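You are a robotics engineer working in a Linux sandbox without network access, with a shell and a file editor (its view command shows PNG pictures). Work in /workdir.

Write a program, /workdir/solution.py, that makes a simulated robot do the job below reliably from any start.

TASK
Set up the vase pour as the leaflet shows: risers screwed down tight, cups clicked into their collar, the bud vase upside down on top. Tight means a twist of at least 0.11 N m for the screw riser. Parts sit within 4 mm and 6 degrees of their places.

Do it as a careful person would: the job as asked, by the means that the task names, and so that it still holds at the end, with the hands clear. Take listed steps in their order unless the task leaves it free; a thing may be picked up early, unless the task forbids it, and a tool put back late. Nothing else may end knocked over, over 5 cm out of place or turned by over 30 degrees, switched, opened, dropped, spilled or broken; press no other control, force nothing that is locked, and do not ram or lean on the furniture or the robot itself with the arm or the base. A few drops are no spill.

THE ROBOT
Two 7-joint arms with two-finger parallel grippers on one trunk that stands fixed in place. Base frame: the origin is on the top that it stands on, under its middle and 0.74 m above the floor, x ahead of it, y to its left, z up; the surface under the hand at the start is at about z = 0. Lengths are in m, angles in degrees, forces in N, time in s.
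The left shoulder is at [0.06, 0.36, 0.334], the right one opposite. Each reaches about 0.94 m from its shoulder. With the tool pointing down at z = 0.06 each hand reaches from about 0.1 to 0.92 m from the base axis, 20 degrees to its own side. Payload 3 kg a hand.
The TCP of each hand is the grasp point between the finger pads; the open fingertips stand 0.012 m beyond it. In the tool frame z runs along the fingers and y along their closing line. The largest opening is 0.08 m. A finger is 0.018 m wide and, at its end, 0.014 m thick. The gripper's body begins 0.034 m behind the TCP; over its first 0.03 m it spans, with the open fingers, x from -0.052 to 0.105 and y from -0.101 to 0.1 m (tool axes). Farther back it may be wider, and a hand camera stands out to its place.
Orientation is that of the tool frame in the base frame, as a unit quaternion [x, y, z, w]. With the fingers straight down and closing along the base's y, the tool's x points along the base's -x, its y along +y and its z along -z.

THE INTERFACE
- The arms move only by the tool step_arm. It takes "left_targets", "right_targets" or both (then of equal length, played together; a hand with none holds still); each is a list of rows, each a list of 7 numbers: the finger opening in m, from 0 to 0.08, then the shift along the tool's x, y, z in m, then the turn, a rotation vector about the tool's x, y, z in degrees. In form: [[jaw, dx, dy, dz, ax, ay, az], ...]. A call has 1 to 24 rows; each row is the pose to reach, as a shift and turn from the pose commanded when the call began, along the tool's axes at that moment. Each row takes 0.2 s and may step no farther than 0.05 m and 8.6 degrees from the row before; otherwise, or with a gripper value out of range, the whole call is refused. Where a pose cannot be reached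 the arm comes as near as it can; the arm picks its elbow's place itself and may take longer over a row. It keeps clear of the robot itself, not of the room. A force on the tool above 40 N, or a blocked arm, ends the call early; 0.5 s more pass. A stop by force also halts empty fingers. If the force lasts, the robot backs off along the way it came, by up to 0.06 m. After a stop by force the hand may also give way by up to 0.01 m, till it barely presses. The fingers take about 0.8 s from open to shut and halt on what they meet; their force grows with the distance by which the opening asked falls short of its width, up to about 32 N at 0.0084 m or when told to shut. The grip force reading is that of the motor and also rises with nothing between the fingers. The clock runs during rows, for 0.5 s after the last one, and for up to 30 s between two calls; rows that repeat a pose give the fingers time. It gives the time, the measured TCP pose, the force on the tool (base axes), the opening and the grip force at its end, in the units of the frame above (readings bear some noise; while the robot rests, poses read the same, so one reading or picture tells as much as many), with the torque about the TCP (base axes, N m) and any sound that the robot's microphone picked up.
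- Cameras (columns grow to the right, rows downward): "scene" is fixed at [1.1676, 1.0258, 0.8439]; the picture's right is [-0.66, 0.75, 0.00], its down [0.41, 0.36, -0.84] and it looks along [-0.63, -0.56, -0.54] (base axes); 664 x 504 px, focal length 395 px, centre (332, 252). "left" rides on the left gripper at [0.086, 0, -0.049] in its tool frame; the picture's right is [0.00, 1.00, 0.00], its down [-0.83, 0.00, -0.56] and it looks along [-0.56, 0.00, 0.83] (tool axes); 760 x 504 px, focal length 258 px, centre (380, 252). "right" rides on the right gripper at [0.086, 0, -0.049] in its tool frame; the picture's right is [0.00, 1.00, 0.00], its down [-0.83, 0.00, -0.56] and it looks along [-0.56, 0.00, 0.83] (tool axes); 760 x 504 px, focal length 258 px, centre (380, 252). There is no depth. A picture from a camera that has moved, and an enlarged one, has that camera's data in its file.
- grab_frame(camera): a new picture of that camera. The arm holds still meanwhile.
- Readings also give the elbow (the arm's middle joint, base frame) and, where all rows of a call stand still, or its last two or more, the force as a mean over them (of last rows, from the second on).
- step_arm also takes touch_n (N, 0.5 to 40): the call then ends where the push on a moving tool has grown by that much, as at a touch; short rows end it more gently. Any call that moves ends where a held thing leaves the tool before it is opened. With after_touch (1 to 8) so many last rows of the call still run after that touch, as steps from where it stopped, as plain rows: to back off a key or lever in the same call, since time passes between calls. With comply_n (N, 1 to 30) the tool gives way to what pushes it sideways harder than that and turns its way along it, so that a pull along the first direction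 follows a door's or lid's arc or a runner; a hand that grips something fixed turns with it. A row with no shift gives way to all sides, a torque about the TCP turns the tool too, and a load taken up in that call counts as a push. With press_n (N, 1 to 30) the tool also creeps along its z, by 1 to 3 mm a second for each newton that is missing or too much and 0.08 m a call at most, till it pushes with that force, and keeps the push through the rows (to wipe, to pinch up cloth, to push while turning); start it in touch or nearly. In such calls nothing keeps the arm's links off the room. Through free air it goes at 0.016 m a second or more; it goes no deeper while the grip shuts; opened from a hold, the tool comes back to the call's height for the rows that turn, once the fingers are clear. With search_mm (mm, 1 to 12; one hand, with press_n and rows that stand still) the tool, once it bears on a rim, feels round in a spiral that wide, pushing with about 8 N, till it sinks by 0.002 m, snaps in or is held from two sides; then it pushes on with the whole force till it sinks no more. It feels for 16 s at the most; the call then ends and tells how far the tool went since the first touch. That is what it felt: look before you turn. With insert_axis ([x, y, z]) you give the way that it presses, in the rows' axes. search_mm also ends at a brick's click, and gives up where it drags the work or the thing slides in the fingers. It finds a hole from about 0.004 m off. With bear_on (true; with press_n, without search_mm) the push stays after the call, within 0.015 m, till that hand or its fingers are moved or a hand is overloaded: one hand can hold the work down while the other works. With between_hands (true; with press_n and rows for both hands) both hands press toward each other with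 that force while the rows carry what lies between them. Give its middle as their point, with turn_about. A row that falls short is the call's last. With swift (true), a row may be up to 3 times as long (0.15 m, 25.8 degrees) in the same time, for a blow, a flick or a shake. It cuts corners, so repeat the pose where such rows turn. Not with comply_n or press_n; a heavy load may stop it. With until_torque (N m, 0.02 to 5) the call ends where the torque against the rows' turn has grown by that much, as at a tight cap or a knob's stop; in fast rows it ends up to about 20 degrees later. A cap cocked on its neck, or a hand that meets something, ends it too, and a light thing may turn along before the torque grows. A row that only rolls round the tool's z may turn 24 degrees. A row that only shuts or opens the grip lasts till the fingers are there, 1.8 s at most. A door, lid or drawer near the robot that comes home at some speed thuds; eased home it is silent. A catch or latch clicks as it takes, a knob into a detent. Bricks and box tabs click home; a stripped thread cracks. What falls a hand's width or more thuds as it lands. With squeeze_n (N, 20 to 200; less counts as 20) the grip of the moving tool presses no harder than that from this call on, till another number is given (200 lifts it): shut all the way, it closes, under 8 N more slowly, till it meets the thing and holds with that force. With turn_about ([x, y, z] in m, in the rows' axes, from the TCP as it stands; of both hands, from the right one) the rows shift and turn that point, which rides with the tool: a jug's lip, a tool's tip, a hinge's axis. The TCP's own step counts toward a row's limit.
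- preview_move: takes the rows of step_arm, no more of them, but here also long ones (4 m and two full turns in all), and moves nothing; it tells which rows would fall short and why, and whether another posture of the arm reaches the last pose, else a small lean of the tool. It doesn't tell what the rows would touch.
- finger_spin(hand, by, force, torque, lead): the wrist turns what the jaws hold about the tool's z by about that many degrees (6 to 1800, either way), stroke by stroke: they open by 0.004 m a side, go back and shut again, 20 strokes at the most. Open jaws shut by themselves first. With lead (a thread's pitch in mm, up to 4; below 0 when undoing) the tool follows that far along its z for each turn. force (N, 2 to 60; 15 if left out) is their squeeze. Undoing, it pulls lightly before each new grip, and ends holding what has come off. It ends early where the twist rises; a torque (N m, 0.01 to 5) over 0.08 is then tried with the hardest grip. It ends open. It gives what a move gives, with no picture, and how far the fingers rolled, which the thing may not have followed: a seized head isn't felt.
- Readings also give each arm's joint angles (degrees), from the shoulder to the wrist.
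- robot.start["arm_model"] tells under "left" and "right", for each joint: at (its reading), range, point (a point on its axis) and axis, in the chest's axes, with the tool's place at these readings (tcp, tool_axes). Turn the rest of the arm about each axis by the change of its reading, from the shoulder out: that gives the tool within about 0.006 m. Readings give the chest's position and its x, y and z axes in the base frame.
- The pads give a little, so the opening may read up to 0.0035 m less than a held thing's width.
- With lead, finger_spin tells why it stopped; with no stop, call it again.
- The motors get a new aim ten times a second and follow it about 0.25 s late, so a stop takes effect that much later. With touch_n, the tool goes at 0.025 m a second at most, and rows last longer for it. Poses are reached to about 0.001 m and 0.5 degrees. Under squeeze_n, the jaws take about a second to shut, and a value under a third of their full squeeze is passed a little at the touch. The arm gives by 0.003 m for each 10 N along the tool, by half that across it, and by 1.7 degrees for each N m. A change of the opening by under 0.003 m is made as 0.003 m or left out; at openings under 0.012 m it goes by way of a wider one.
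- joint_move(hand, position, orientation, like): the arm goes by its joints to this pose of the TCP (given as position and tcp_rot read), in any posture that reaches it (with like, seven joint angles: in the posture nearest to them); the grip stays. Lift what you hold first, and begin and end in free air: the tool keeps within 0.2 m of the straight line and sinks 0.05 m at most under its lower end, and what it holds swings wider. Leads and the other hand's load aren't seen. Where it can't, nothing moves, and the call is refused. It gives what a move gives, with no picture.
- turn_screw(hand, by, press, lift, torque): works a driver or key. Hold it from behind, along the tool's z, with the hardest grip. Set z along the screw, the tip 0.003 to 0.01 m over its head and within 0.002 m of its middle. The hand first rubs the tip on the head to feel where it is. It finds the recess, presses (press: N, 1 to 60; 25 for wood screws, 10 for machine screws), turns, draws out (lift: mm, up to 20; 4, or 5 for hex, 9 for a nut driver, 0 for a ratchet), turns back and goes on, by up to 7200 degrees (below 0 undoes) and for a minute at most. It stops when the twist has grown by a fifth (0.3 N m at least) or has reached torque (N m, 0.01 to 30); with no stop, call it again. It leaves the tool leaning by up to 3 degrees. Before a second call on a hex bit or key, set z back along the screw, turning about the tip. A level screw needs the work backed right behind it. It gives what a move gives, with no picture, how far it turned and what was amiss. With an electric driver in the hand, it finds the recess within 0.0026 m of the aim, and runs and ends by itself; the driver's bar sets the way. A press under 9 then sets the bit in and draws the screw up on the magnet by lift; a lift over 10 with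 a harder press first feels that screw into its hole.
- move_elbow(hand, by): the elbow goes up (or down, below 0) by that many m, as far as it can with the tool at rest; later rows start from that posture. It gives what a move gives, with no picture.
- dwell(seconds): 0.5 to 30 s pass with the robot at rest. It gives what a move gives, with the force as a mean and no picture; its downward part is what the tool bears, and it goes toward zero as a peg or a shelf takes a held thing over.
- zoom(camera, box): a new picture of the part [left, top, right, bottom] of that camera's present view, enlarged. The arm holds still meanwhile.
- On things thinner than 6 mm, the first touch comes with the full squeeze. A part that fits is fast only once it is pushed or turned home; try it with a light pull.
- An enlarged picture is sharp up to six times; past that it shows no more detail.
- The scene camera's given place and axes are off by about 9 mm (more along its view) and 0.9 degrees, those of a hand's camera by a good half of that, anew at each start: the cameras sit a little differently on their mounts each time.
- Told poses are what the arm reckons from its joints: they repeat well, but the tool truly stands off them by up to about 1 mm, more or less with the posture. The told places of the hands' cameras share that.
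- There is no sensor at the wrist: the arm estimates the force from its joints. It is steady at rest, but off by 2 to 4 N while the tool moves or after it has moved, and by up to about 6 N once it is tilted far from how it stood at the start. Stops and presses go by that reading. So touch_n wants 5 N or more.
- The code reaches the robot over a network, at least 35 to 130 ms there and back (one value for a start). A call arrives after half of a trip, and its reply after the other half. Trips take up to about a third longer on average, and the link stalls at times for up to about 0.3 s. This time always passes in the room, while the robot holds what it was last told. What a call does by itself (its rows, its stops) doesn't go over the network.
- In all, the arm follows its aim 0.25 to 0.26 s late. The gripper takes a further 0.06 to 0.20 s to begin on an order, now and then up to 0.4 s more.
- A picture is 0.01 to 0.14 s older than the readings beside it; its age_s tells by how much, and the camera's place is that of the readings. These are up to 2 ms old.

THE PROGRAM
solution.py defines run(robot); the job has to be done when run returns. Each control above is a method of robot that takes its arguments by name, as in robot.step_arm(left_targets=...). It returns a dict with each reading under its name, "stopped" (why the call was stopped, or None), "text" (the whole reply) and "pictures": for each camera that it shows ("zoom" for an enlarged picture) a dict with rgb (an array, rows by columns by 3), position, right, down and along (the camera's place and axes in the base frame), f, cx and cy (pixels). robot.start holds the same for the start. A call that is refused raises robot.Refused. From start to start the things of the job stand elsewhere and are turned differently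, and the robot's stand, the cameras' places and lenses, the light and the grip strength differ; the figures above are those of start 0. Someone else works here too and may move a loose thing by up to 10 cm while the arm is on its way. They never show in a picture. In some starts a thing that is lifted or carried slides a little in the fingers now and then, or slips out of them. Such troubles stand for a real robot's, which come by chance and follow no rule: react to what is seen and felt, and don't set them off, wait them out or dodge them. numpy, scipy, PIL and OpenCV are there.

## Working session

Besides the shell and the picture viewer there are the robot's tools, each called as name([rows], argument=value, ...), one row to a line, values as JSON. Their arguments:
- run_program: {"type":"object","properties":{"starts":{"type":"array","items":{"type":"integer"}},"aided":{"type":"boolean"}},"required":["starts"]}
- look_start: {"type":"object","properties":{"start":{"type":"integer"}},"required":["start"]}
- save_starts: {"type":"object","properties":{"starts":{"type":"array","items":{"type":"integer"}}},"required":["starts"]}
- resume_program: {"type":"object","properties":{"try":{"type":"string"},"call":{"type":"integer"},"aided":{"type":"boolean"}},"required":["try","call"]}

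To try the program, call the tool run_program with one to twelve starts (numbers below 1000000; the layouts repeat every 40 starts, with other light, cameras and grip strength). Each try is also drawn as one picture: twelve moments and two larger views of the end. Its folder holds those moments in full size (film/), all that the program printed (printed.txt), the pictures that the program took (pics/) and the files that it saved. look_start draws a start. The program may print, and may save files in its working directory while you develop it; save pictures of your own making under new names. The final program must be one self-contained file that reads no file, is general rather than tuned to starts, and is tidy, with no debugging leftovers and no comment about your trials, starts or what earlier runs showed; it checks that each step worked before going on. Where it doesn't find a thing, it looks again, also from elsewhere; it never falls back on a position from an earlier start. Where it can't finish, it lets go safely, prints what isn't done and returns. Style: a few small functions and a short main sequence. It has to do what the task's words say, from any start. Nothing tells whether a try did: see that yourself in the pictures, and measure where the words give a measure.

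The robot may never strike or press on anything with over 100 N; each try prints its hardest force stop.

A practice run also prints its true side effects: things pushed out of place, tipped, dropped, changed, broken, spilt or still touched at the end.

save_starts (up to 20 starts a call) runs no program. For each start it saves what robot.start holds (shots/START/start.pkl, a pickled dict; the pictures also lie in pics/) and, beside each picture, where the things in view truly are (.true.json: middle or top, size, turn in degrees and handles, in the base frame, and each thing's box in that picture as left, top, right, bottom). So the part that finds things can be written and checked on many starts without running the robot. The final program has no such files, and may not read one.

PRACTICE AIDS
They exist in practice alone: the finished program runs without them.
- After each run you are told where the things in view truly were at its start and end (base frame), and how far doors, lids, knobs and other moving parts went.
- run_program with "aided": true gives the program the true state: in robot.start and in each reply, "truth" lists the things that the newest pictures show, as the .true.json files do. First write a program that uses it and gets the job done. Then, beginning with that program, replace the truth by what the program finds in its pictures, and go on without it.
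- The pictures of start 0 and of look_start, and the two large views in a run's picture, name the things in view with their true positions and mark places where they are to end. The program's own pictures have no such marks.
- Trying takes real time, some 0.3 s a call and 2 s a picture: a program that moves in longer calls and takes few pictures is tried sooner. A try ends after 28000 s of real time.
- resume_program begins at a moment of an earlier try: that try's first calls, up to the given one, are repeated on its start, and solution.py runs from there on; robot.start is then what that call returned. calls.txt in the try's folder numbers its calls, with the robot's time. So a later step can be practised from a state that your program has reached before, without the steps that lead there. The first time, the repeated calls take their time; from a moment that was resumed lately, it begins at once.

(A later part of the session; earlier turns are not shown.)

View /workdir/m.png

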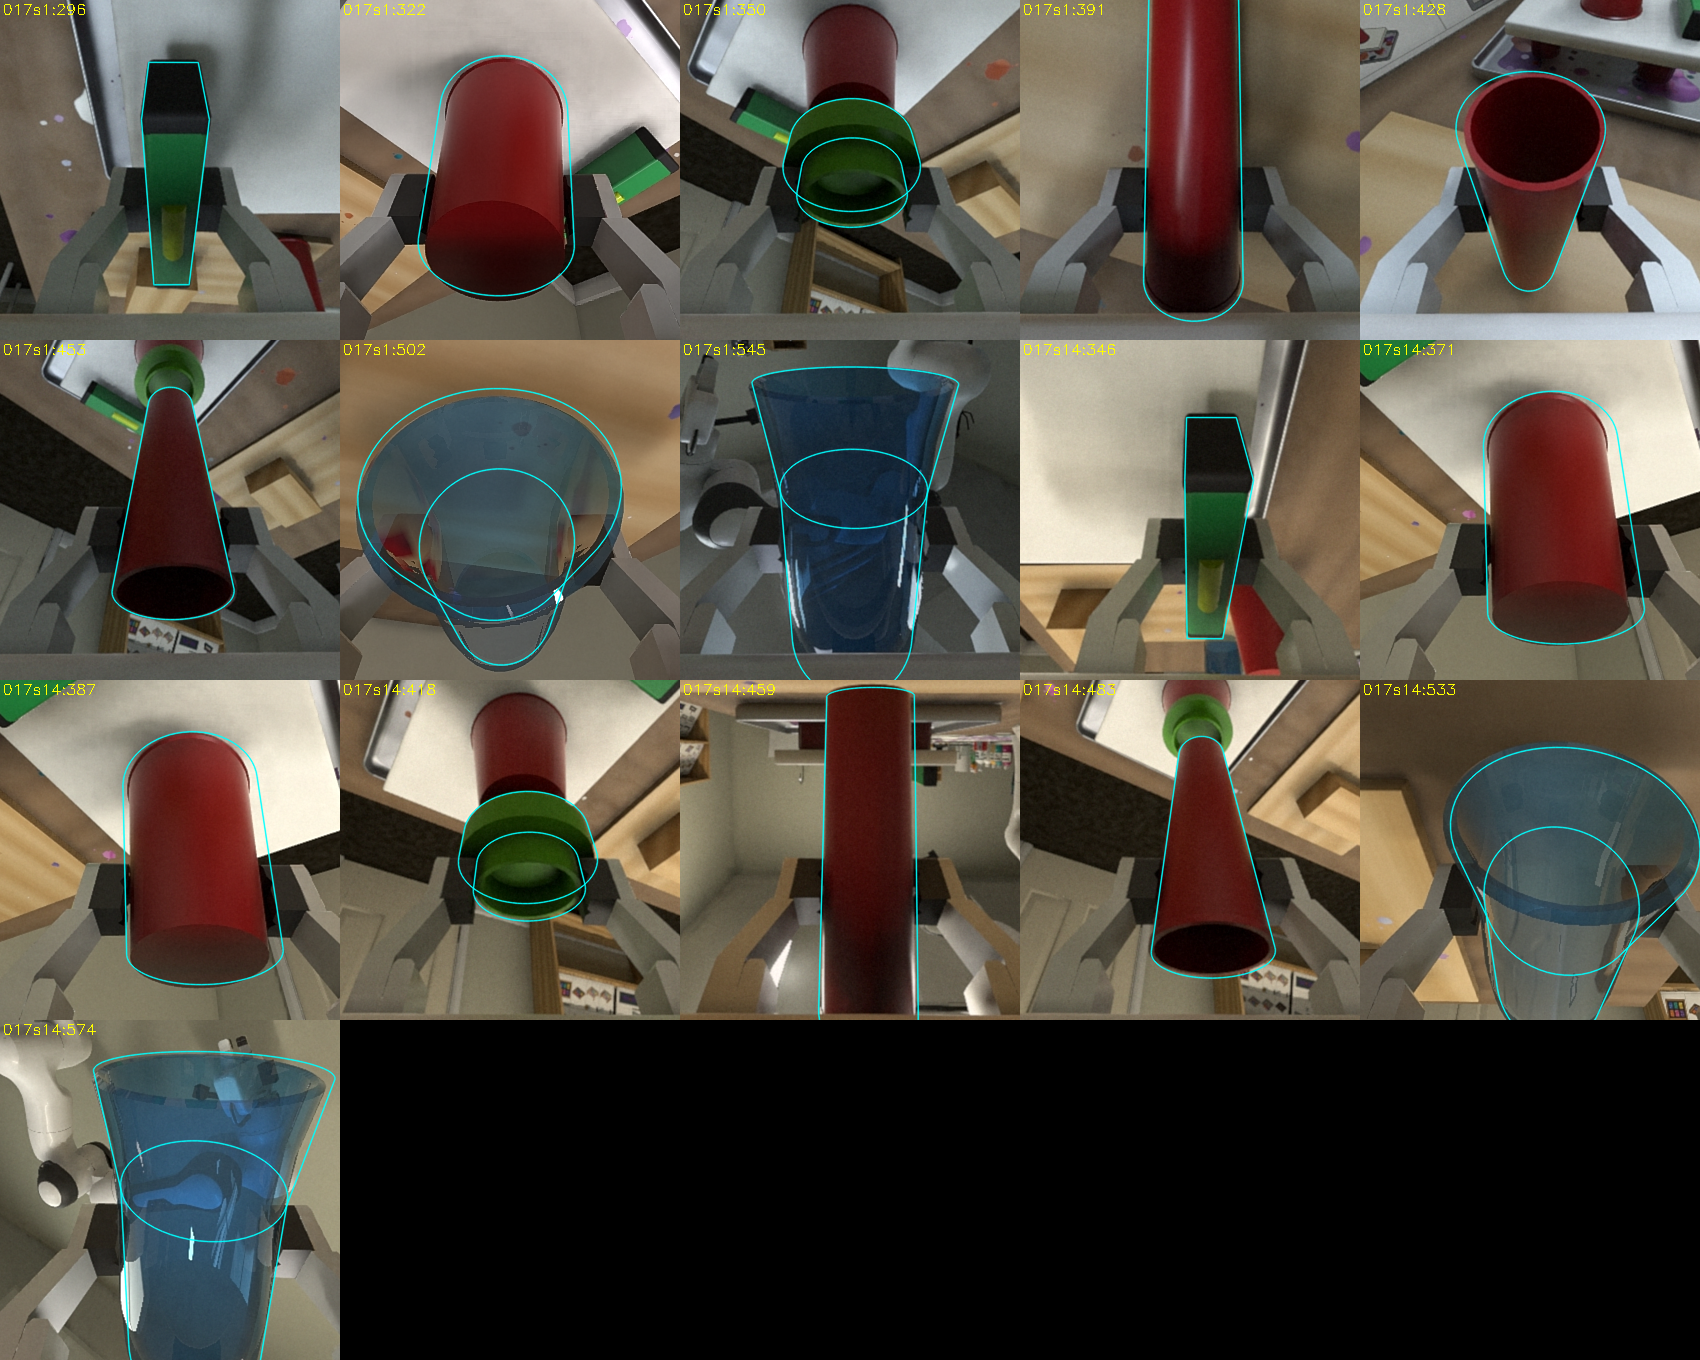

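```bash
cd /workdir && ls && wc -l src/*.py && cat src/a_geom.py src/b_kin.py src/c_shape.py
```

```text
build.py
cache
cal9.pkl
dev.py
ed.py
few.py
fixes.pkl
found0.pkl
found1.pkl
found10.pkl
found11.pkl
found2.pkl
found3.pkl
found4.pkl
found5.pkl
found6.pkl
found7.pkl
found8.pkl
found9.pkl
hv.py
lg.sh
lib0.py
lint.py
m.png
m2.png
mall.sh
mock.py
mont.py
o.txt
o1.txt
o2.txt
pads.pkl
pics
pv.py
runs
shots
solution.py
src
start0
t.py
t10.py
t11.py
t12.py
t13.py
t2.py
t3.py
t4.py
t5.py
t6.py
t7.py
t8.py
t9.py
tv.py
   97 src/a_geom.py
   75 src/b_kin.py
   99 src/c_shape.py
  156 src/d_cam.py
  145 src/e_see.py
  121 src/f_world.py
  170 src/g_arm.py
  142 src/h_survey.py
  224 src/i_handle.py
  125 src/j_canvas.py
  205 src/k_job.py
   48 src/x_base.py
   16 src/x_cal.py
   89 src/x_dev.py
   23 src/x_e1.py
   15 src/x_e2.py
 1750 total
"""Builds the pouring rig of the leaflet: risers, canvas, level, wide cup, collar, slim cup, vase."""
from contextlib import suppress
from dataclasses import dataclass, replace
from functools import cached_property
from itertools import product

import cv2
import numpy as np
from scipy.optimize import least_squares
from scipy.spatial.transform import Rotation

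X, Y, Z = np.eye(3)
OPEN = 0.08
ANY_MOTION = np.eye(6)
FLAT_MOTION, LEVEL_MOTION = ANY_MOTION[[0, 1, 5]], ANY_MOTION[[0, 1, 2, 5]]


class Trouble(Exception):
    """A step did not work out."""


# ---------------------------------------------------------------- geometry

def unit(v):
    v = np.asarray(v, float)
    return v / (np.linalg.norm(v, axis=-1, keepdims=True) + 1e-12)


def turn(axis, degrees):
    return Rotation.from_rotvec(unit(axis) * np.radians(degrees)).as_matrix()


def heading(degrees):
    return turn(Z, degrees) @ X


def bearing(v):
    return np.degrees(np.arctan2(v[1], v[0]))


def angle(a, b):
    return np.degrees(np.arccos(np.clip(unit(a) @ unit(b), -1, 1)))


def flat_gap(a, b):
    return np.linalg.norm((a - b)[:2])


def wrap(degrees, period=360):
    return (degrees + period / 2) % period - period / 2


def axes(z, x=None):
    """A rotation whose z axis is z and whose x axis is as near to x as can be."""
    z = unit(z)
    x = np.eye(3)[np.argmin(np.abs(z))] if x is None else x
    x = unit(x - z * (x @ z))
    return np.column_stack([x, np.cross(z, x), z])


def pose(p=(0, 0, 0), rot=np.eye(3)):
    T = np.eye(4)
    T[:3, :3], T[:3, 3] = rot, p
    return T


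def shifted(T, by):
    return pose(T[:3, 3] + by, T[:3, :3])


def apply(T, points):
    return np.asarray(points) @ T[:3, :3].T + T[:3, 3]


def inverse(T):
    return pose(-T[:3, :3].T @ T[:3, 3], T[:3, :3].T)


def nudge(v):
    """The small motion given by three shifts and a rotation vector."""
    return pose(v[:3], Rotation.from_rotvec(v[3:6]).as_matrix())


def downward(yaw, pitch=0):
    """Fingers down; at yaw 0 the camera looks ahead, and pitch swings it back."""
    return turn(Z, yaw) @ turn(Y, pitch) @ np.diag([-1.0, 1.0, -1.0])


def line(A, B, step, degrees):
    """Evenly spaced poses from A (left out) to B."""
    shift = B[:3, 3] - A[:3, 3]
    spin = Rotation.from_matrix(A[:3, :3].T @ B[:3, :3]).as_rotvec()
    n = max(1, int(np.ceil(max(np.linalg.norm(shift) / step, np.degrees(np.linalg.norm(spin)) / degrees))))
    return [pose(A[:3, 3] + shift * t, A[:3, :3] @ Rotation.from_rotvec(spin * t).as_matrix())
            for t in np.arange(1, n + 1) / n]


# ---------------------------------------------------------------- arm kinematics

class Chain:
    """One arm's kinematics, for a batch of postures at a time."""

    def __init__(self, start, side):
        model = start["arm_model"][side]
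        chest = pose(start["chest position"], np.transpose(start["chest axes"]))
        self.zero, self.limits = np.radians(model["at"]), np.radians(model["range"])
        self.points, self.axes = apply(chest, model["point"]), unit(model["axis"]) @ chest[:3, :3].T
        tool = Rotation.from_matrix(np.transpose(model["tool_axes"])).as_matrix()
        self.tool = chest @ pose(model["tcp"], tool)
        self.cross = np.array([np.cross(np.eye(3), a) for a in self.axes])

    def forward(self, q):
        """Tool poses, and a point and the direction of every joint's axis."""
        rot, shift = np.broadcast_to(np.eye(3), (len(q), 3, 3)), np.zeros((len(q), 3))
        points, directions = [], []
        for point, axis, K, a in zip(self.points, self.axes, self.cross, (q - self.zero).T[:, :, None, None]):
            points.append(rot @ point + shift)
            directions.append(rot @ axis)
            rot = rot @ (np.eye(3) + np.sin(a) * K + (1 - np.cos(a)) * (K @ K))
            shift = points[-1] - rot @ point
        T = np.tile(np.eye(4), (len(q), 1, 1))
        T[:, :3, :3], T[:, :3, 3] = rot, shift
        return T @ self.tool, np.stack(points, 1), np.stack(directions, 1)

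    def solve(self, q, goal, rounds, free=np.ones(7)):
        """Least joint motion toward goal, as the arm itself does it. Gives postures and which arrived."""
        for _ in range(rounds):
            T, points, directions = self.forward(q)
            spin = Rotation.from_matrix(goal[..., :3, :3] @ T[:, :3, :3].transpose(0, 2, 1)).as_rotvec()
            error = np.hstack([goal[..., :3, 3] - T[:, :3, 3], spin])
            if np.abs(error).max() < 2e-4:
                break
            J = np.concatenate([np.cross(directions, T[:, None, :3, 3] - points), directions], 2) * free[:, None]
            step = (J @ np.linalg.solve(J.transpose(0, 2, 1) @ J + 1e-4 * np.eye(6), error[..., None]))[..., 0]
            q = q + step / np.maximum(1, np.abs(step).max(1, keepdims=True) / 0.4)
        return q, np.abs(error).max(1) < 1e-3

    def room(self, q):
        """Degrees left to the nearest joint limit or to a stretched elbow."""
        margin = np.minimum(q - self.limits[:, 0], self.limits[:, 1] - q).min(-1)
        return np.minimum(np.degrees(margin), np.degrees(q[..., 3]) - 35)

    def strain(self, q):
        """A cost for a swung-out elbow, a twisted forearm and joints near their limits."""
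        return (q[..., 2] / 1.2) ** 2 + (q[..., 4] / 2) ** 2 + np.maximum(1 - self.room(q) / 25, 0)

    def postures(self, goal):
        """Elbow-up postures that reach goal, the most comfortable first."""
        swivel = np.radians([0, 20, -20, 40, -40, 65, -65])
        q = np.tile(np.radians([0, 15, 0, 110, 0, 60, 0]), (len(swivel), 1))
        wrist = goal[:3, 3] - 0.23 * goal[:3, 2] - self.points[0]
        q[:, 0], q[:, 2] = np.arctan2(wrist[1], wrist[0]) * self.axes[0, 2] - swivel, swivel
        have = self.forward(q[:1])[0][0]
        twist = Rotation.from_matrix(have[:3, :3].T @ goal[:3, :3]).as_quat()
        q[:, 6] += 2 * np.arctan2(twist[2], twist[3]) * np.sign(self.axes[6] @ self.tool[:3, 2])
        q, arrived = self.solve(q, goal, 25, np.array([1.0, 1, 0, 1, 1, 1, 1]))
        middle = self.limits.mean(1)
        q = middle + wrap(q - middle, 2 * np.pi)
        return [q[i] for i in np.argsort(self.strain(q)) if arrived[i] and self.room(q[i]) > 8]

    def follow(self, q, poses):
        """The postures that the arm passes through along poses, or None if it cannot follow them."""
        path = []
        for T in poses:
            ahead, arrived = self.solve(q[None], T, 6)
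            if not arrived[0] or self.room(ahead[0]) < 5 or np.abs(ahead[0] - q).max() > 0.5:
                return None
            q = ahead[0]
            path.append(q)




# ---------------------------------------------------------------- shapes

CORNERS = np.array([[x, y, z] for x in (-1, 1) for y in (-1, 1) for z in (-1, 1)], float)


def lathed(*profile):
    """The sections of a round thing, from (height, radius) pairs in mm."""
    return np.array([[z, 0, 0, r, 0] for z, r in profile]) / 1000


def slab(length, width, height, radius=0, top=None, lean=0):
    """The sections of a boxy thing, in mm; top is its length and width up there, lean the top's shift along y."""
    return np.array([[z, x / 2 - radius, y / 2 - radius, radius, shift]
                     for z, (x, y), shift in ((0, (length, width), 0), (height, top or (length, width), lean))]) / 1000


class Kind:
    """A shape as a stack of tapering pieces along z, with its origin at half height."""

    def __init__(self, name, paint, sections):
        self.name, self.paint, self.height, self.round = name, paint, sections[-1, 0], not sections[0, 1]
        sections = sections - [self.height / 2, 0, 0, 0, 0]
        self.pieces = [(low, high) for low, high in zip(sections, sections[1:]) if high[0] > low[0]]
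        around = np.array([heading(a) for a in np.arange(11.25, 360, 22.5)])
        square = np.clip(around * 1.7, -1, 1)
        self.skin = np.vstack([square * [x, y, 0] + r * around + [0, shift, z] for low, high in self.pieces
                               for z, x, y, r, shift in np.linspace(low, high, 2 + int((high[0] - low[0]) / 0.02))])
        self.reach = np.linalg.norm(self.skin, axis=1).max()
        self.half = np.abs(sections[:, [1, 2, 0]]).max(0) + sections[:, 3].max() * (X + Y)

    def distance(self, p):
        """Signed distance of points, given in the thing's own frame, from its surface."""
        best = np.inf
        for low, high in self.pieces:
            share = np.clip((p[..., 2] - low[0]) / (high[0] - low[0]), 0, 1)
            x, y, r, shift = (low[k] + share * (high[k] - low[k]) if high[k] != low[k] else low[k] for k in (1, 2, 3, 4))
            side = corner_distance(np.abs(p[..., 0]) - x, np.abs(p[..., 1] - shift) - y) - r
            best = np.minimum(best, corner_distance(side, np.maximum(low[0] - p[..., 2], p[..., 2] - high[0])))
        return best


def corner_distance(a, b):
    return np.sqrt(np.maximum(a, 0) ** 2 + np.maximum(b, 0) ** 2) + np.minimum(np.maximum(a, b), 0)


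@dataclass(eq=False)
class Thing:
    kind: Kind
    T: np.ndarray

    @property
    def middle(self):
        return self.T[:3, 3]

    @property
    def axis(self):
        return self.T[:3, 2]

    @property
    def skin(self):
        return apply(self.T, self.kind.skin)

    def distance(self, points):
        return self.kind.distance(apply(inverse(self.T), points))


def cuboid(middle, size, frame=np.eye(4)):
    """A plain obstacle, given in m."""
    return Thing(Kind("obstacle", None, slab(*np.multiply(size, 1000))), frame @ pose(middle))


def post(foot, radius, height, frame=np.eye(4)):
    kind = Kind("obstacle", None, lathed((0, radius * 1000), (height * 1000, radius * 1000)))
    return Thing(kind, frame @ pose(foot + Z * height / 2))


RISER = Kind("riser", "red", lathed((0, 17.9), (35, 17.9), (35, 5.8), (45, 4.5)))
SLIM = Kind("slim cup", "red", lathed((0, 15), (115, 18.6)))
WIDE = Kind("wide cup", "red", lathed((0, 35.2), (75, 22.3)))
COLLAR = Kind("collar", "green", lathed((0, 27.5), (14, 27.5), (14, 20.3), (25, 20.3)))
VASE = Kind("vase", "blue", lathed((0, 25.2), (70, 24.2), (104, 28.6)))
LEVEL = Kind("level", "level", slab(97, 15.6, 27))
CANVAS = Kind("canvas", "grey", slab(202.5, 152, 17))
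PAN = Kind("pan", "grey", slab(234, 179, 20, 17, top=(273, 218)))
BOARD = Kind("board", "board", slab(290, 220, 9))
LEAFLET = Kind("leaflet", "grey", slab(423, 193, 265, top=(423, 10), lean=-52))
STUDS = np.array([[x, y, 0] for x in (-0.0635, 0.0635) for y in (-0.038, 0.038)])
STUD_TIP, THREAD_START, NUT_TOP, THREAD_PITCH = 0.028, 0.020, 0.012, 0.00125
RISER_BODY, FINGERTIP, TIGHT = 0.035, 0.012, 0.25


def finger_boxes(jaw):
    """Middles and half sizes of the boxes that hold the fingers, in the tool frame."""
    links = [(0.007, 0.003, 0.007, 0.009), (0.012, -0.012, 0.007, 0.007), (0.017, -0.022, 0.008, 0.006),
             (0.019, -0.034, 0.009, 0.008)]
    return [(np.array([0, side * (jaw / 2 + y), z]), np.array([0.0095, dy, dz]))
            for side in (-1, 1) for y, z, dy, dz in links]
```

```bash
cd /workdir && cat src/d_cam.py src/e_see.py
```

```text
# ---------------------------------------------------------------- cameras

MOUNT = pose([0.086, 0, -0.049], axes([-0.5625, 0, 0.8269], Y))
DESK_COLOUR = np.array([132, 110, 87])


def paint_masks(rgb):
    """Which pixels of a white-balanced picture show which paint; gleams and stains within a patch belong to it."""
    image = np.log(cv2.GaussianBlur(rgb.astype(np.float32), (0, 0), 0.7) + 6)
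    warm, yellow, light = image[..., 0] - image[..., 1], image[..., 1] - image[..., 2], image[..., 1] - np.log(116)
    green, blue = (warm < -0.06) & (yellow > 0.12), (warm < -0.07) & (yellow < 0.12)
    wood = (np.abs(warm - 0.22) < 0.14) & (yellow > 0.12) & (light > -0.9)
    usual = cv2.blur((light + yellow) * wood, (251, 251)) / (cv2.blur(wood * 1.0, (251, 251)) + 1e-6)
    glass = (warm < np.where(light < -0.1, 0.08, -0.05)) & (yellow < 0.35) & (light > -1.1)
    glass &= cv2.blur(blue * 1.0, (61, 61)) > 0.02
    masks = {"red": warm > 0.45, "green": green, "blue": blue | glass, "teal": warm < -0.08,
             "level": green | ((light < -0.55) & (warm + yellow < 0.3)), "grey": warm + yellow < 0.22,
             "wood": wood, "board": wood & (light + yellow > usual + 0.1),
             "yellow": (np.abs(warm) < 0.15) & (yellow > 0.6) & (light > 0)}
    for paint, mask in masks.items():
        _, labels, stats, _ = cv2.connectedComponentsWithStats((~mask).astype(np.uint8), connectivity=4)
        holes = stats[:, cv2.CC_STAT_AREA] < {"grey": 8000, "wood": 300}.get(paint, 1200)
        masks[paint] = (mask | holes[labels]).astype(np.uint8)
    return masks


@dataclass
class View:
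    """A picture with its camera: told is the reported pose, fix corrects the mount and gain the colours."""
    rgb: np.ndarray
    told: np.ndarray
    f: float
    middle: np.ndarray
    jaw: float
    fix: np.ndarray
    gain: np.ndarray

    @classmethod
    def of(cls, picture, jaw, fix, gain):
        rot = Rotation.from_matrix(np.transpose([picture[k] for k in ("right", "down", "along")])).as_matrix()
        middle = np.array([picture["cx"], picture["cy"]]) - 0.5
        return cls(np.asarray(picture["rgb"], np.uint8), pose(picture["position"], rot), picture["f"], middle, jaw, fix, gain)

    @cached_property
    def T(self):
        return self.told @ self.fix

    @property
    def eye(self):
        return self.T[:3, 3]

    @cached_property
    def masks(self):
        return paint_masks(self.rgb * self.gain)

    @cached_property
    def clear(self):
        """Mask of the pixels that the camera's own hand does not hide."""
        mask = np.ones(self.rgb.shape[:2], np.uint8)
        tool = self.told @ inverse(MOUNT)
        for middle, half in [*finger_boxes(self.jaw), ([0, 0, -0.055], [0.024, 0.1, 0.018])]:
            corners = apply(tool, middle + CORNERS * (np.array(half) + 0.0012))
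            cv2.fillConvexPoly(mask, cv2.convexHull(self.project(corners).astype(np.int32)), 0)
        return mask

    def project(self, points):
        local = apply(inverse(self.T), points)
        return np.clip(self.middle + self.f * local[..., :2] / np.maximum(local[..., 2:], 1e-3), -5000, 5000)

    def rays(self, pixels):
        flat = (np.asarray(pixels, float) - self.middle) / self.f
        return unit(np.concatenate([flat, np.ones_like(flat[..., :1])], -1) @ self.T[:3, :3].T)

    def sample(self, image, points):
        """What an image of this view holds at a grid or a list of points in the room; 0 outside the picture."""
        pixels = self.project(points).astype(np.float32)
        values = cv2.remap(image, pixels.reshape(-1, *pixels.shape[-2:]), None, cv2.INTER_LINEAR)
        return values.reshape(pixels.shape[:-1] + image.shape[2:])


def eye_pose(eye, yaw, pitch):
    """The tool pose that puts the hand's camera at eye."""
    rot = downward(yaw, pitch)
    return pose(eye - rot @ MOUNT[:3, 3], rot)


def floor_grid(x_range, y_range, z, pitch):
    x, y = np.meshgrid(np.arange(*x_range, pitch), np.arange(*y_range, pitch), indexing="ij")
    return np.stack([x, y, np.full_like(x, z)], -1)


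def track_marks(views, reach):
    """Follows paint marks near the middle of the table through the views: pixels, NaN where unseen."""
    pitch, half = 0.0008, 11
    grid = floor_grid((0.25, 0.8), (-0.45, 0.45), 0.006, pitch)
    maps, valid = [], []
    for view in views:
        lab = view.sample(cv2.cvtColor(view.rgb.astype(np.float32) / 255, cv2.COLOR_RGB2LAB), grid)
        maps.append(lab * np.float32([0.3, 1, 1]))
        valid.append(cv2.erode(view.sample(view.clear, grid), np.ones((2 * half + 1,) * 2)))
    edge = half + reach + 1
    tracks = []
    for first in range(0, len(views), 2):
        inner = np.pad(valid[first][edge:-edge, edge:-edge], edge)
        marks = cv2.goodFeaturesToTrack(maps[first][..., 1] - 0.5 * maps[first][..., 2], 100, 0.003, 9, mask=inner, blockSize=9)
        for col, row in marks[:, 0].astype(int):
            patch = maps[first][row - half:row + half + 1, col - half:col + half + 1]
            track = np.full((len(views), 2), np.nan)
            for k, view in enumerate(views):
                match = cv2.matchTemplate(maps[k][row - edge:row + edge + 1, col - edge:col + edge + 1], patch, cv2.TM_CCOEFF_NORMED)
                i, j = np.array(np.unravel_index(match[1:-1, 1:-1].argmax(), (2 * reach + 1,) * 2)) + 1
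                if match[i, j] > 0.85 and valid[k][row + i - reach - 1, col + j - reach - 1]:
                    di, dj = vertex(*match[i - 1:i + 2, j]), vertex(*match[i, j - 1:j + 2])
                    track[k] = view.project(grid[row, col] + pitch * np.array([i + di - reach - 1, j + dj - reach - 1, 0]))
            if np.isfinite(track[:, 0]).sum() >= 4:
                tracks.append(track)
    return np.array(tracks)


def vertex(before, peak, after):
    """Where the parabola through three even samples has its top."""
    return np.clip(0.5 * (after - before) / np.maximum(2 * peak - before - after, 1e-9), -1, 1)


def ray_misses(views, tracks):
    """By how far each ray misses the point where the rays of its track meet best."""
    seen = np.isfinite(tracks[..., 0])
    rays = np.stack([view.rays(np.nan_to_num(tracks[:, k])) for k, view in enumerate(views)], 1)
    eyes = np.array([view.eye for view in views])
    across = (np.eye(3) - rays[..., None] * rays[..., None, :]) * seen[..., None, None]
    points = np.linalg.solve(across.sum(1), np.einsum("tvij,vj->ti", across, eyes)[..., None])[..., 0]
    return np.einsum("tvij,tvj->tvi", across, points[:, None] - eyes), points


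def calibrate(views):
    """The correction of a hand camera's mount under which its views agree, and the gain that evens out its colours."""
    v = np.zeros(6)
    for reach in (22, 6):
        tracks = track_marks([replace(view, fix=nudge(v)) for view in views], reach)
        if len(tracks) < 12:
            raise Trouble("too few marks on the table to calibrate a hand camera")

        def misses(v):
            return ray_misses([replace(view, fix=nudge(v)) for view in views], tracks)[0]

        for limit in (0.002, 0.0008, 0.0006):
            v = least_squares(lambda v: np.r_[misses(v).ravel(), v * 0.005], v, loss="cauchy", f_scale=limit / 2).x
            worst = np.linalg.norm(misses(v), axis=2).max(1)
            tracks = tracks[worst <= max(2 * limit, np.median(worst))]
    grid = floor_grid((0.35, 0.7), (-0.5, 0.5), 0, 0.01)
    desk = np.vstack([view.sample(view.rgb, grid)[view.sample(view.clear, grid) > 0] for view in views])
    return nudge(v), DESK_COLOUR / np.median(desk, 0)




# ---------------------------------------------------------------- finding things in pictures

def outline(views, paint):
    """Rays through the outlines of a paint's patches: eye, direction, outward normal and angular length of each."""
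    found = [np.zeros((0, 10))]
    for view in views:
        inside = cv2.erode(view.clear, np.ones((7, 7)), borderValue=0)
        for contour in cv2.findContours(view.masks[paint], cv2.RETR_LIST, cv2.CHAIN_APPROX_NONE)[0]:
            pixels = contour[:, 0]
            if len(pixels) > 30:
                chord = unit(np.roll(pixels, -3, 0) - np.roll(pixels, 3, 0))
                edge = pixels + 0.45 * chord[:, ::-1] * [-1, 1]
                rays = view.rays(edge)
                normals = unit(np.cross(rays, view.rays(edge + chord)))
                table = np.column_stack([np.tile(view.eye, (len(rays), 1)), rays, normals, np.full(len(rays), 1 / view.f)])
                found.append(table[inside[pixels[:, 1], pixels[:, 0]] > 0])
    return np.vstack(found)


def rays_near(thing, rays, most):
    off = np.linalg.norm(np.cross(thing.middle - rays[:, :3], rays[:, 3:6]), axis=1)
    near = rays[off < thing.kind.reach + 0.015]
    stride = 1 + len(near) // most
    return near[::stride] * np.r_[np.ones(9), stride]


def grazes(thing, rays):
    """For outline rays: their nearest point to the thing, and their gap to it (large if it faces away)."""
    eyes, directions, normals = rays[:, :3], rays[:, 3:6], rays[:, 6:9]
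    points = eyes + directions * np.sum((thing.middle - eyes) * directions, 1, keepdims=True)
    for span, count in ((1, 21), (0.1, 7), (0.025, 7)):
        along = points[:, None] + directions[:, None] * np.linspace(-span, span, count)[:, None] * thing.kind.reach
        gaps = thing.distance(along)
        points = along[np.arange(len(rays)), gaps.argmin(1)]
    facing = thing.distance(points + 0.004 * normals) - thing.distance(points - 0.004 * normals) > 0.002
    return points, np.where(facing, gaps.min(1), 1)


def fit(thing, rays, free=ANY_MOTION, scales=(8, 6, 4, 3, 2, 1.5, 1, 1)):
    """A copy of a thing, moved by the motions in free till the outline rays graze it."""
    for scale in np.array(scales) / 1000:
        near = rays_near(thing, rays, 400 if scale > 0.0015 else 1200)
        points, gaps = grazes(thing, near)
        J = np.hstack([near[:, 6:9], np.cross(points - thing.middle, near[:, 6:9])])
        weights = 1 / (1 + (gaps / scale) ** 2) ** 2
        damping = np.diag([1, 1, 1] + [thing.kind.reach ** 2] * 3) / 2
        v = free.T @ np.linalg.solve(free @ (J.T * weights @ J + damping) @ free.T, free @ (J.T @ (weights * gaps)))
        thing = Thing(thing.kind, pose(thing.middle + v[:3], nudge(v)[:3, :3] @ thing.T[:3, :3]))
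    return thing


def support(thing, views, rays):
    """The share of a thing's outline that the views bear out."""
    expected = 0.05
    for view in views:
        hull = cv2.convexHull(view.project(thing.skin).astype(np.int32))
        expected += np.sum(cv2.polylines(np.zeros_like(view.clear), [hull], True, 1) & view.clear) / view.f
    near = rays_near(thing, rays, 2000)
    return np.sum(near[:, 9] * np.exp(-(grazes(thing, near)[1] / (0.0014 + 0.006 * thing.kind.reach)) ** 2)) / expected


def best_fit(kind, starts, views, rays, free, doubt=lambda thing: 0):
    """The best of the fits from several starting poses, and its support; doubt counts against a fit."""
    fits = [fit(Thing(kind, T), rays, free) for T in starts]
    return max(((thing, support(thing, views, rays)) for thing in fits), key=lambda pair: pair[1] - doubt(pair[0]))


def refit(thing, views, doubt=None):
    """A thing fitted anew, standing level if that suits the views, and its support; in doubt also the other way round."""
    kind, rays = thing.kind, outline(views, thing.kind.paint)
    if doubt:
        best, backing = best_fit(kind, [thing.T, thing.T @ pose(rot=turn(X, 180))][:1 + kind.round], views, rays, ANY_MOTION,
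                                 lambda fitted: doubt(fitted) + 0.04 * (fitted.axis @ thing.axis < 0))
    else:
        best, backing = best_fit(kind, [thing.T], views, rays, ANY_MOTION)
    if abs(best.axis[2]) > 0.9:
        start = pose(best.middle, axes(Z * best.axis[2], best.T[:3, 0]))
        level, level_backing = best_fit(kind, [start], views, rays, LEVEL_MOTION)
        if level_backing > 0.94 * backing:
            return level, level_backing
    return best, backing


def occupied(views, paint, points):
    """How surely each point lies in something of this paint; a view in which other parts hide it has no say."""
    votes, voters = 0, 0
    for view in views:
        others = view.masks["red"] | view.masks["green"] | view.masks["blue"] | view.masks["grey"] * (paint == "board")
        votes = votes + view.sample(view.clear & view.masks[paint], points).astype(np.float32)
        voters = voters + view.sample(view.clear & (view.masks[paint] | 1 - others), points).astype(np.float32)
    return np.where(voters >= 2, (votes / np.maximum(voters, 1)) ** 3, 0.3)


def vacated(thing, view):
    """Whether the bare ground shows where a thing should be."""
    core = apply(thing.T, 0.7 * thing.kind.skin)
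    bare = view.clear & (view.masks["wood"] | view.masks["grey"]) & 1 - view.masks[thing.kind.paint]
    return view.sample(bare, core).mean() > 0.2


def rested(kind, rot, spot):
    """The pose in which a thing that is turned by rot just touches the ground at the height of spot."""
    return pose(spot - Z * (kind.skin @ rot[2]).min(), rot)


def resting_turns(kind):
    if kind.round:
        return [axes(Z), axes(-Z)][:1 if kind is RISER else 2] + [axes(heading(a)) for a in range(0, 360, 20)]
    yaws = range(-135, -44, 5) if kind is LEAFLET else range(0, 180, 6)
    return [turn(Z, a) @ turn(X, roll) for a in yaws for roll in ((0, 90) if kind is LEVEL else (0,))]


def search(kind, count, views, known=(), ground=0.0, free=FLAT_MOTION, least=0.4, doubt=lambda thing: 0):
    """Finds up to count things of a kind anywhere on the desk, apart from the known ones."""
    z = ground + min(0.016, 1.4 * kind.half.min())
    grid = floor_grid((0.05, 0.9), (-0.72, 0.72), z, 0.003)
    span = 0.003 * (int(kind.reach / 0.003) + 4)
    patch = floor_grid((-span, span + 0.001), (-span, span + 0.001), z, 0.003)
    taken, rays = occupied(views, kind.paint, grid), outline(views, kind.paint)
    rests, scores, found = [rested(kind, rot, Z * ground) for rot in resting_turns(kind)], [], []
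    for thing in known:
        taken[(thing.kind.paint == kind.paint) & (thing.distance(grid + Z * (thing.middle[2] - z)) < 0)] = 0
    for T in rests:
        gap = Thing(kind, T).distance(patch)
        core, halo = gap < 0, (gap > 0.003) & (gap < 0.012)
        scores.append(cv2.filter2D(taken, -1, core / core.sum() - 0.6 * halo / halo.sum(), borderType=cv2.BORDER_CONSTANT))
    scores = np.array(scores)
    for thing in known:
        scores[:, thing.distance(grid) < 0] = 0
    for _ in range(count + 6):
        _, row, col = np.unravel_index(scores.argmax(), scores.shape)
        window = np.s_[max(row - 4, 0):row + 5, max(col - 4, 0):col + 5]
        local = scores[(slice(None), *window)].reshape(len(rests), -1)
        if len(found) == count or local.max() < 0.15:
            break
        starts = [shifted(rests[k], grid[window].reshape(-1, 3)[local[k].argmax()] * [1, 1, 0])
                  for k in np.argsort(-local.max(1))[:10] if local[k].max() > 0.7 * local.max()]
        best, backing = best_fit(kind, starts, views, rays, free, doubt)
        scores[:, np.linalg.norm(grid - grid[row, col], axis=2) < max(0.015, 0.25 * kind.reach)] = 0
        if backing > least and all(thing.distance(best.middle) > 0 for thing in [*known, *found]):
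            found.append(best)
            scores[:, best.distance(grid) < 0.004] = 0
    return found
```

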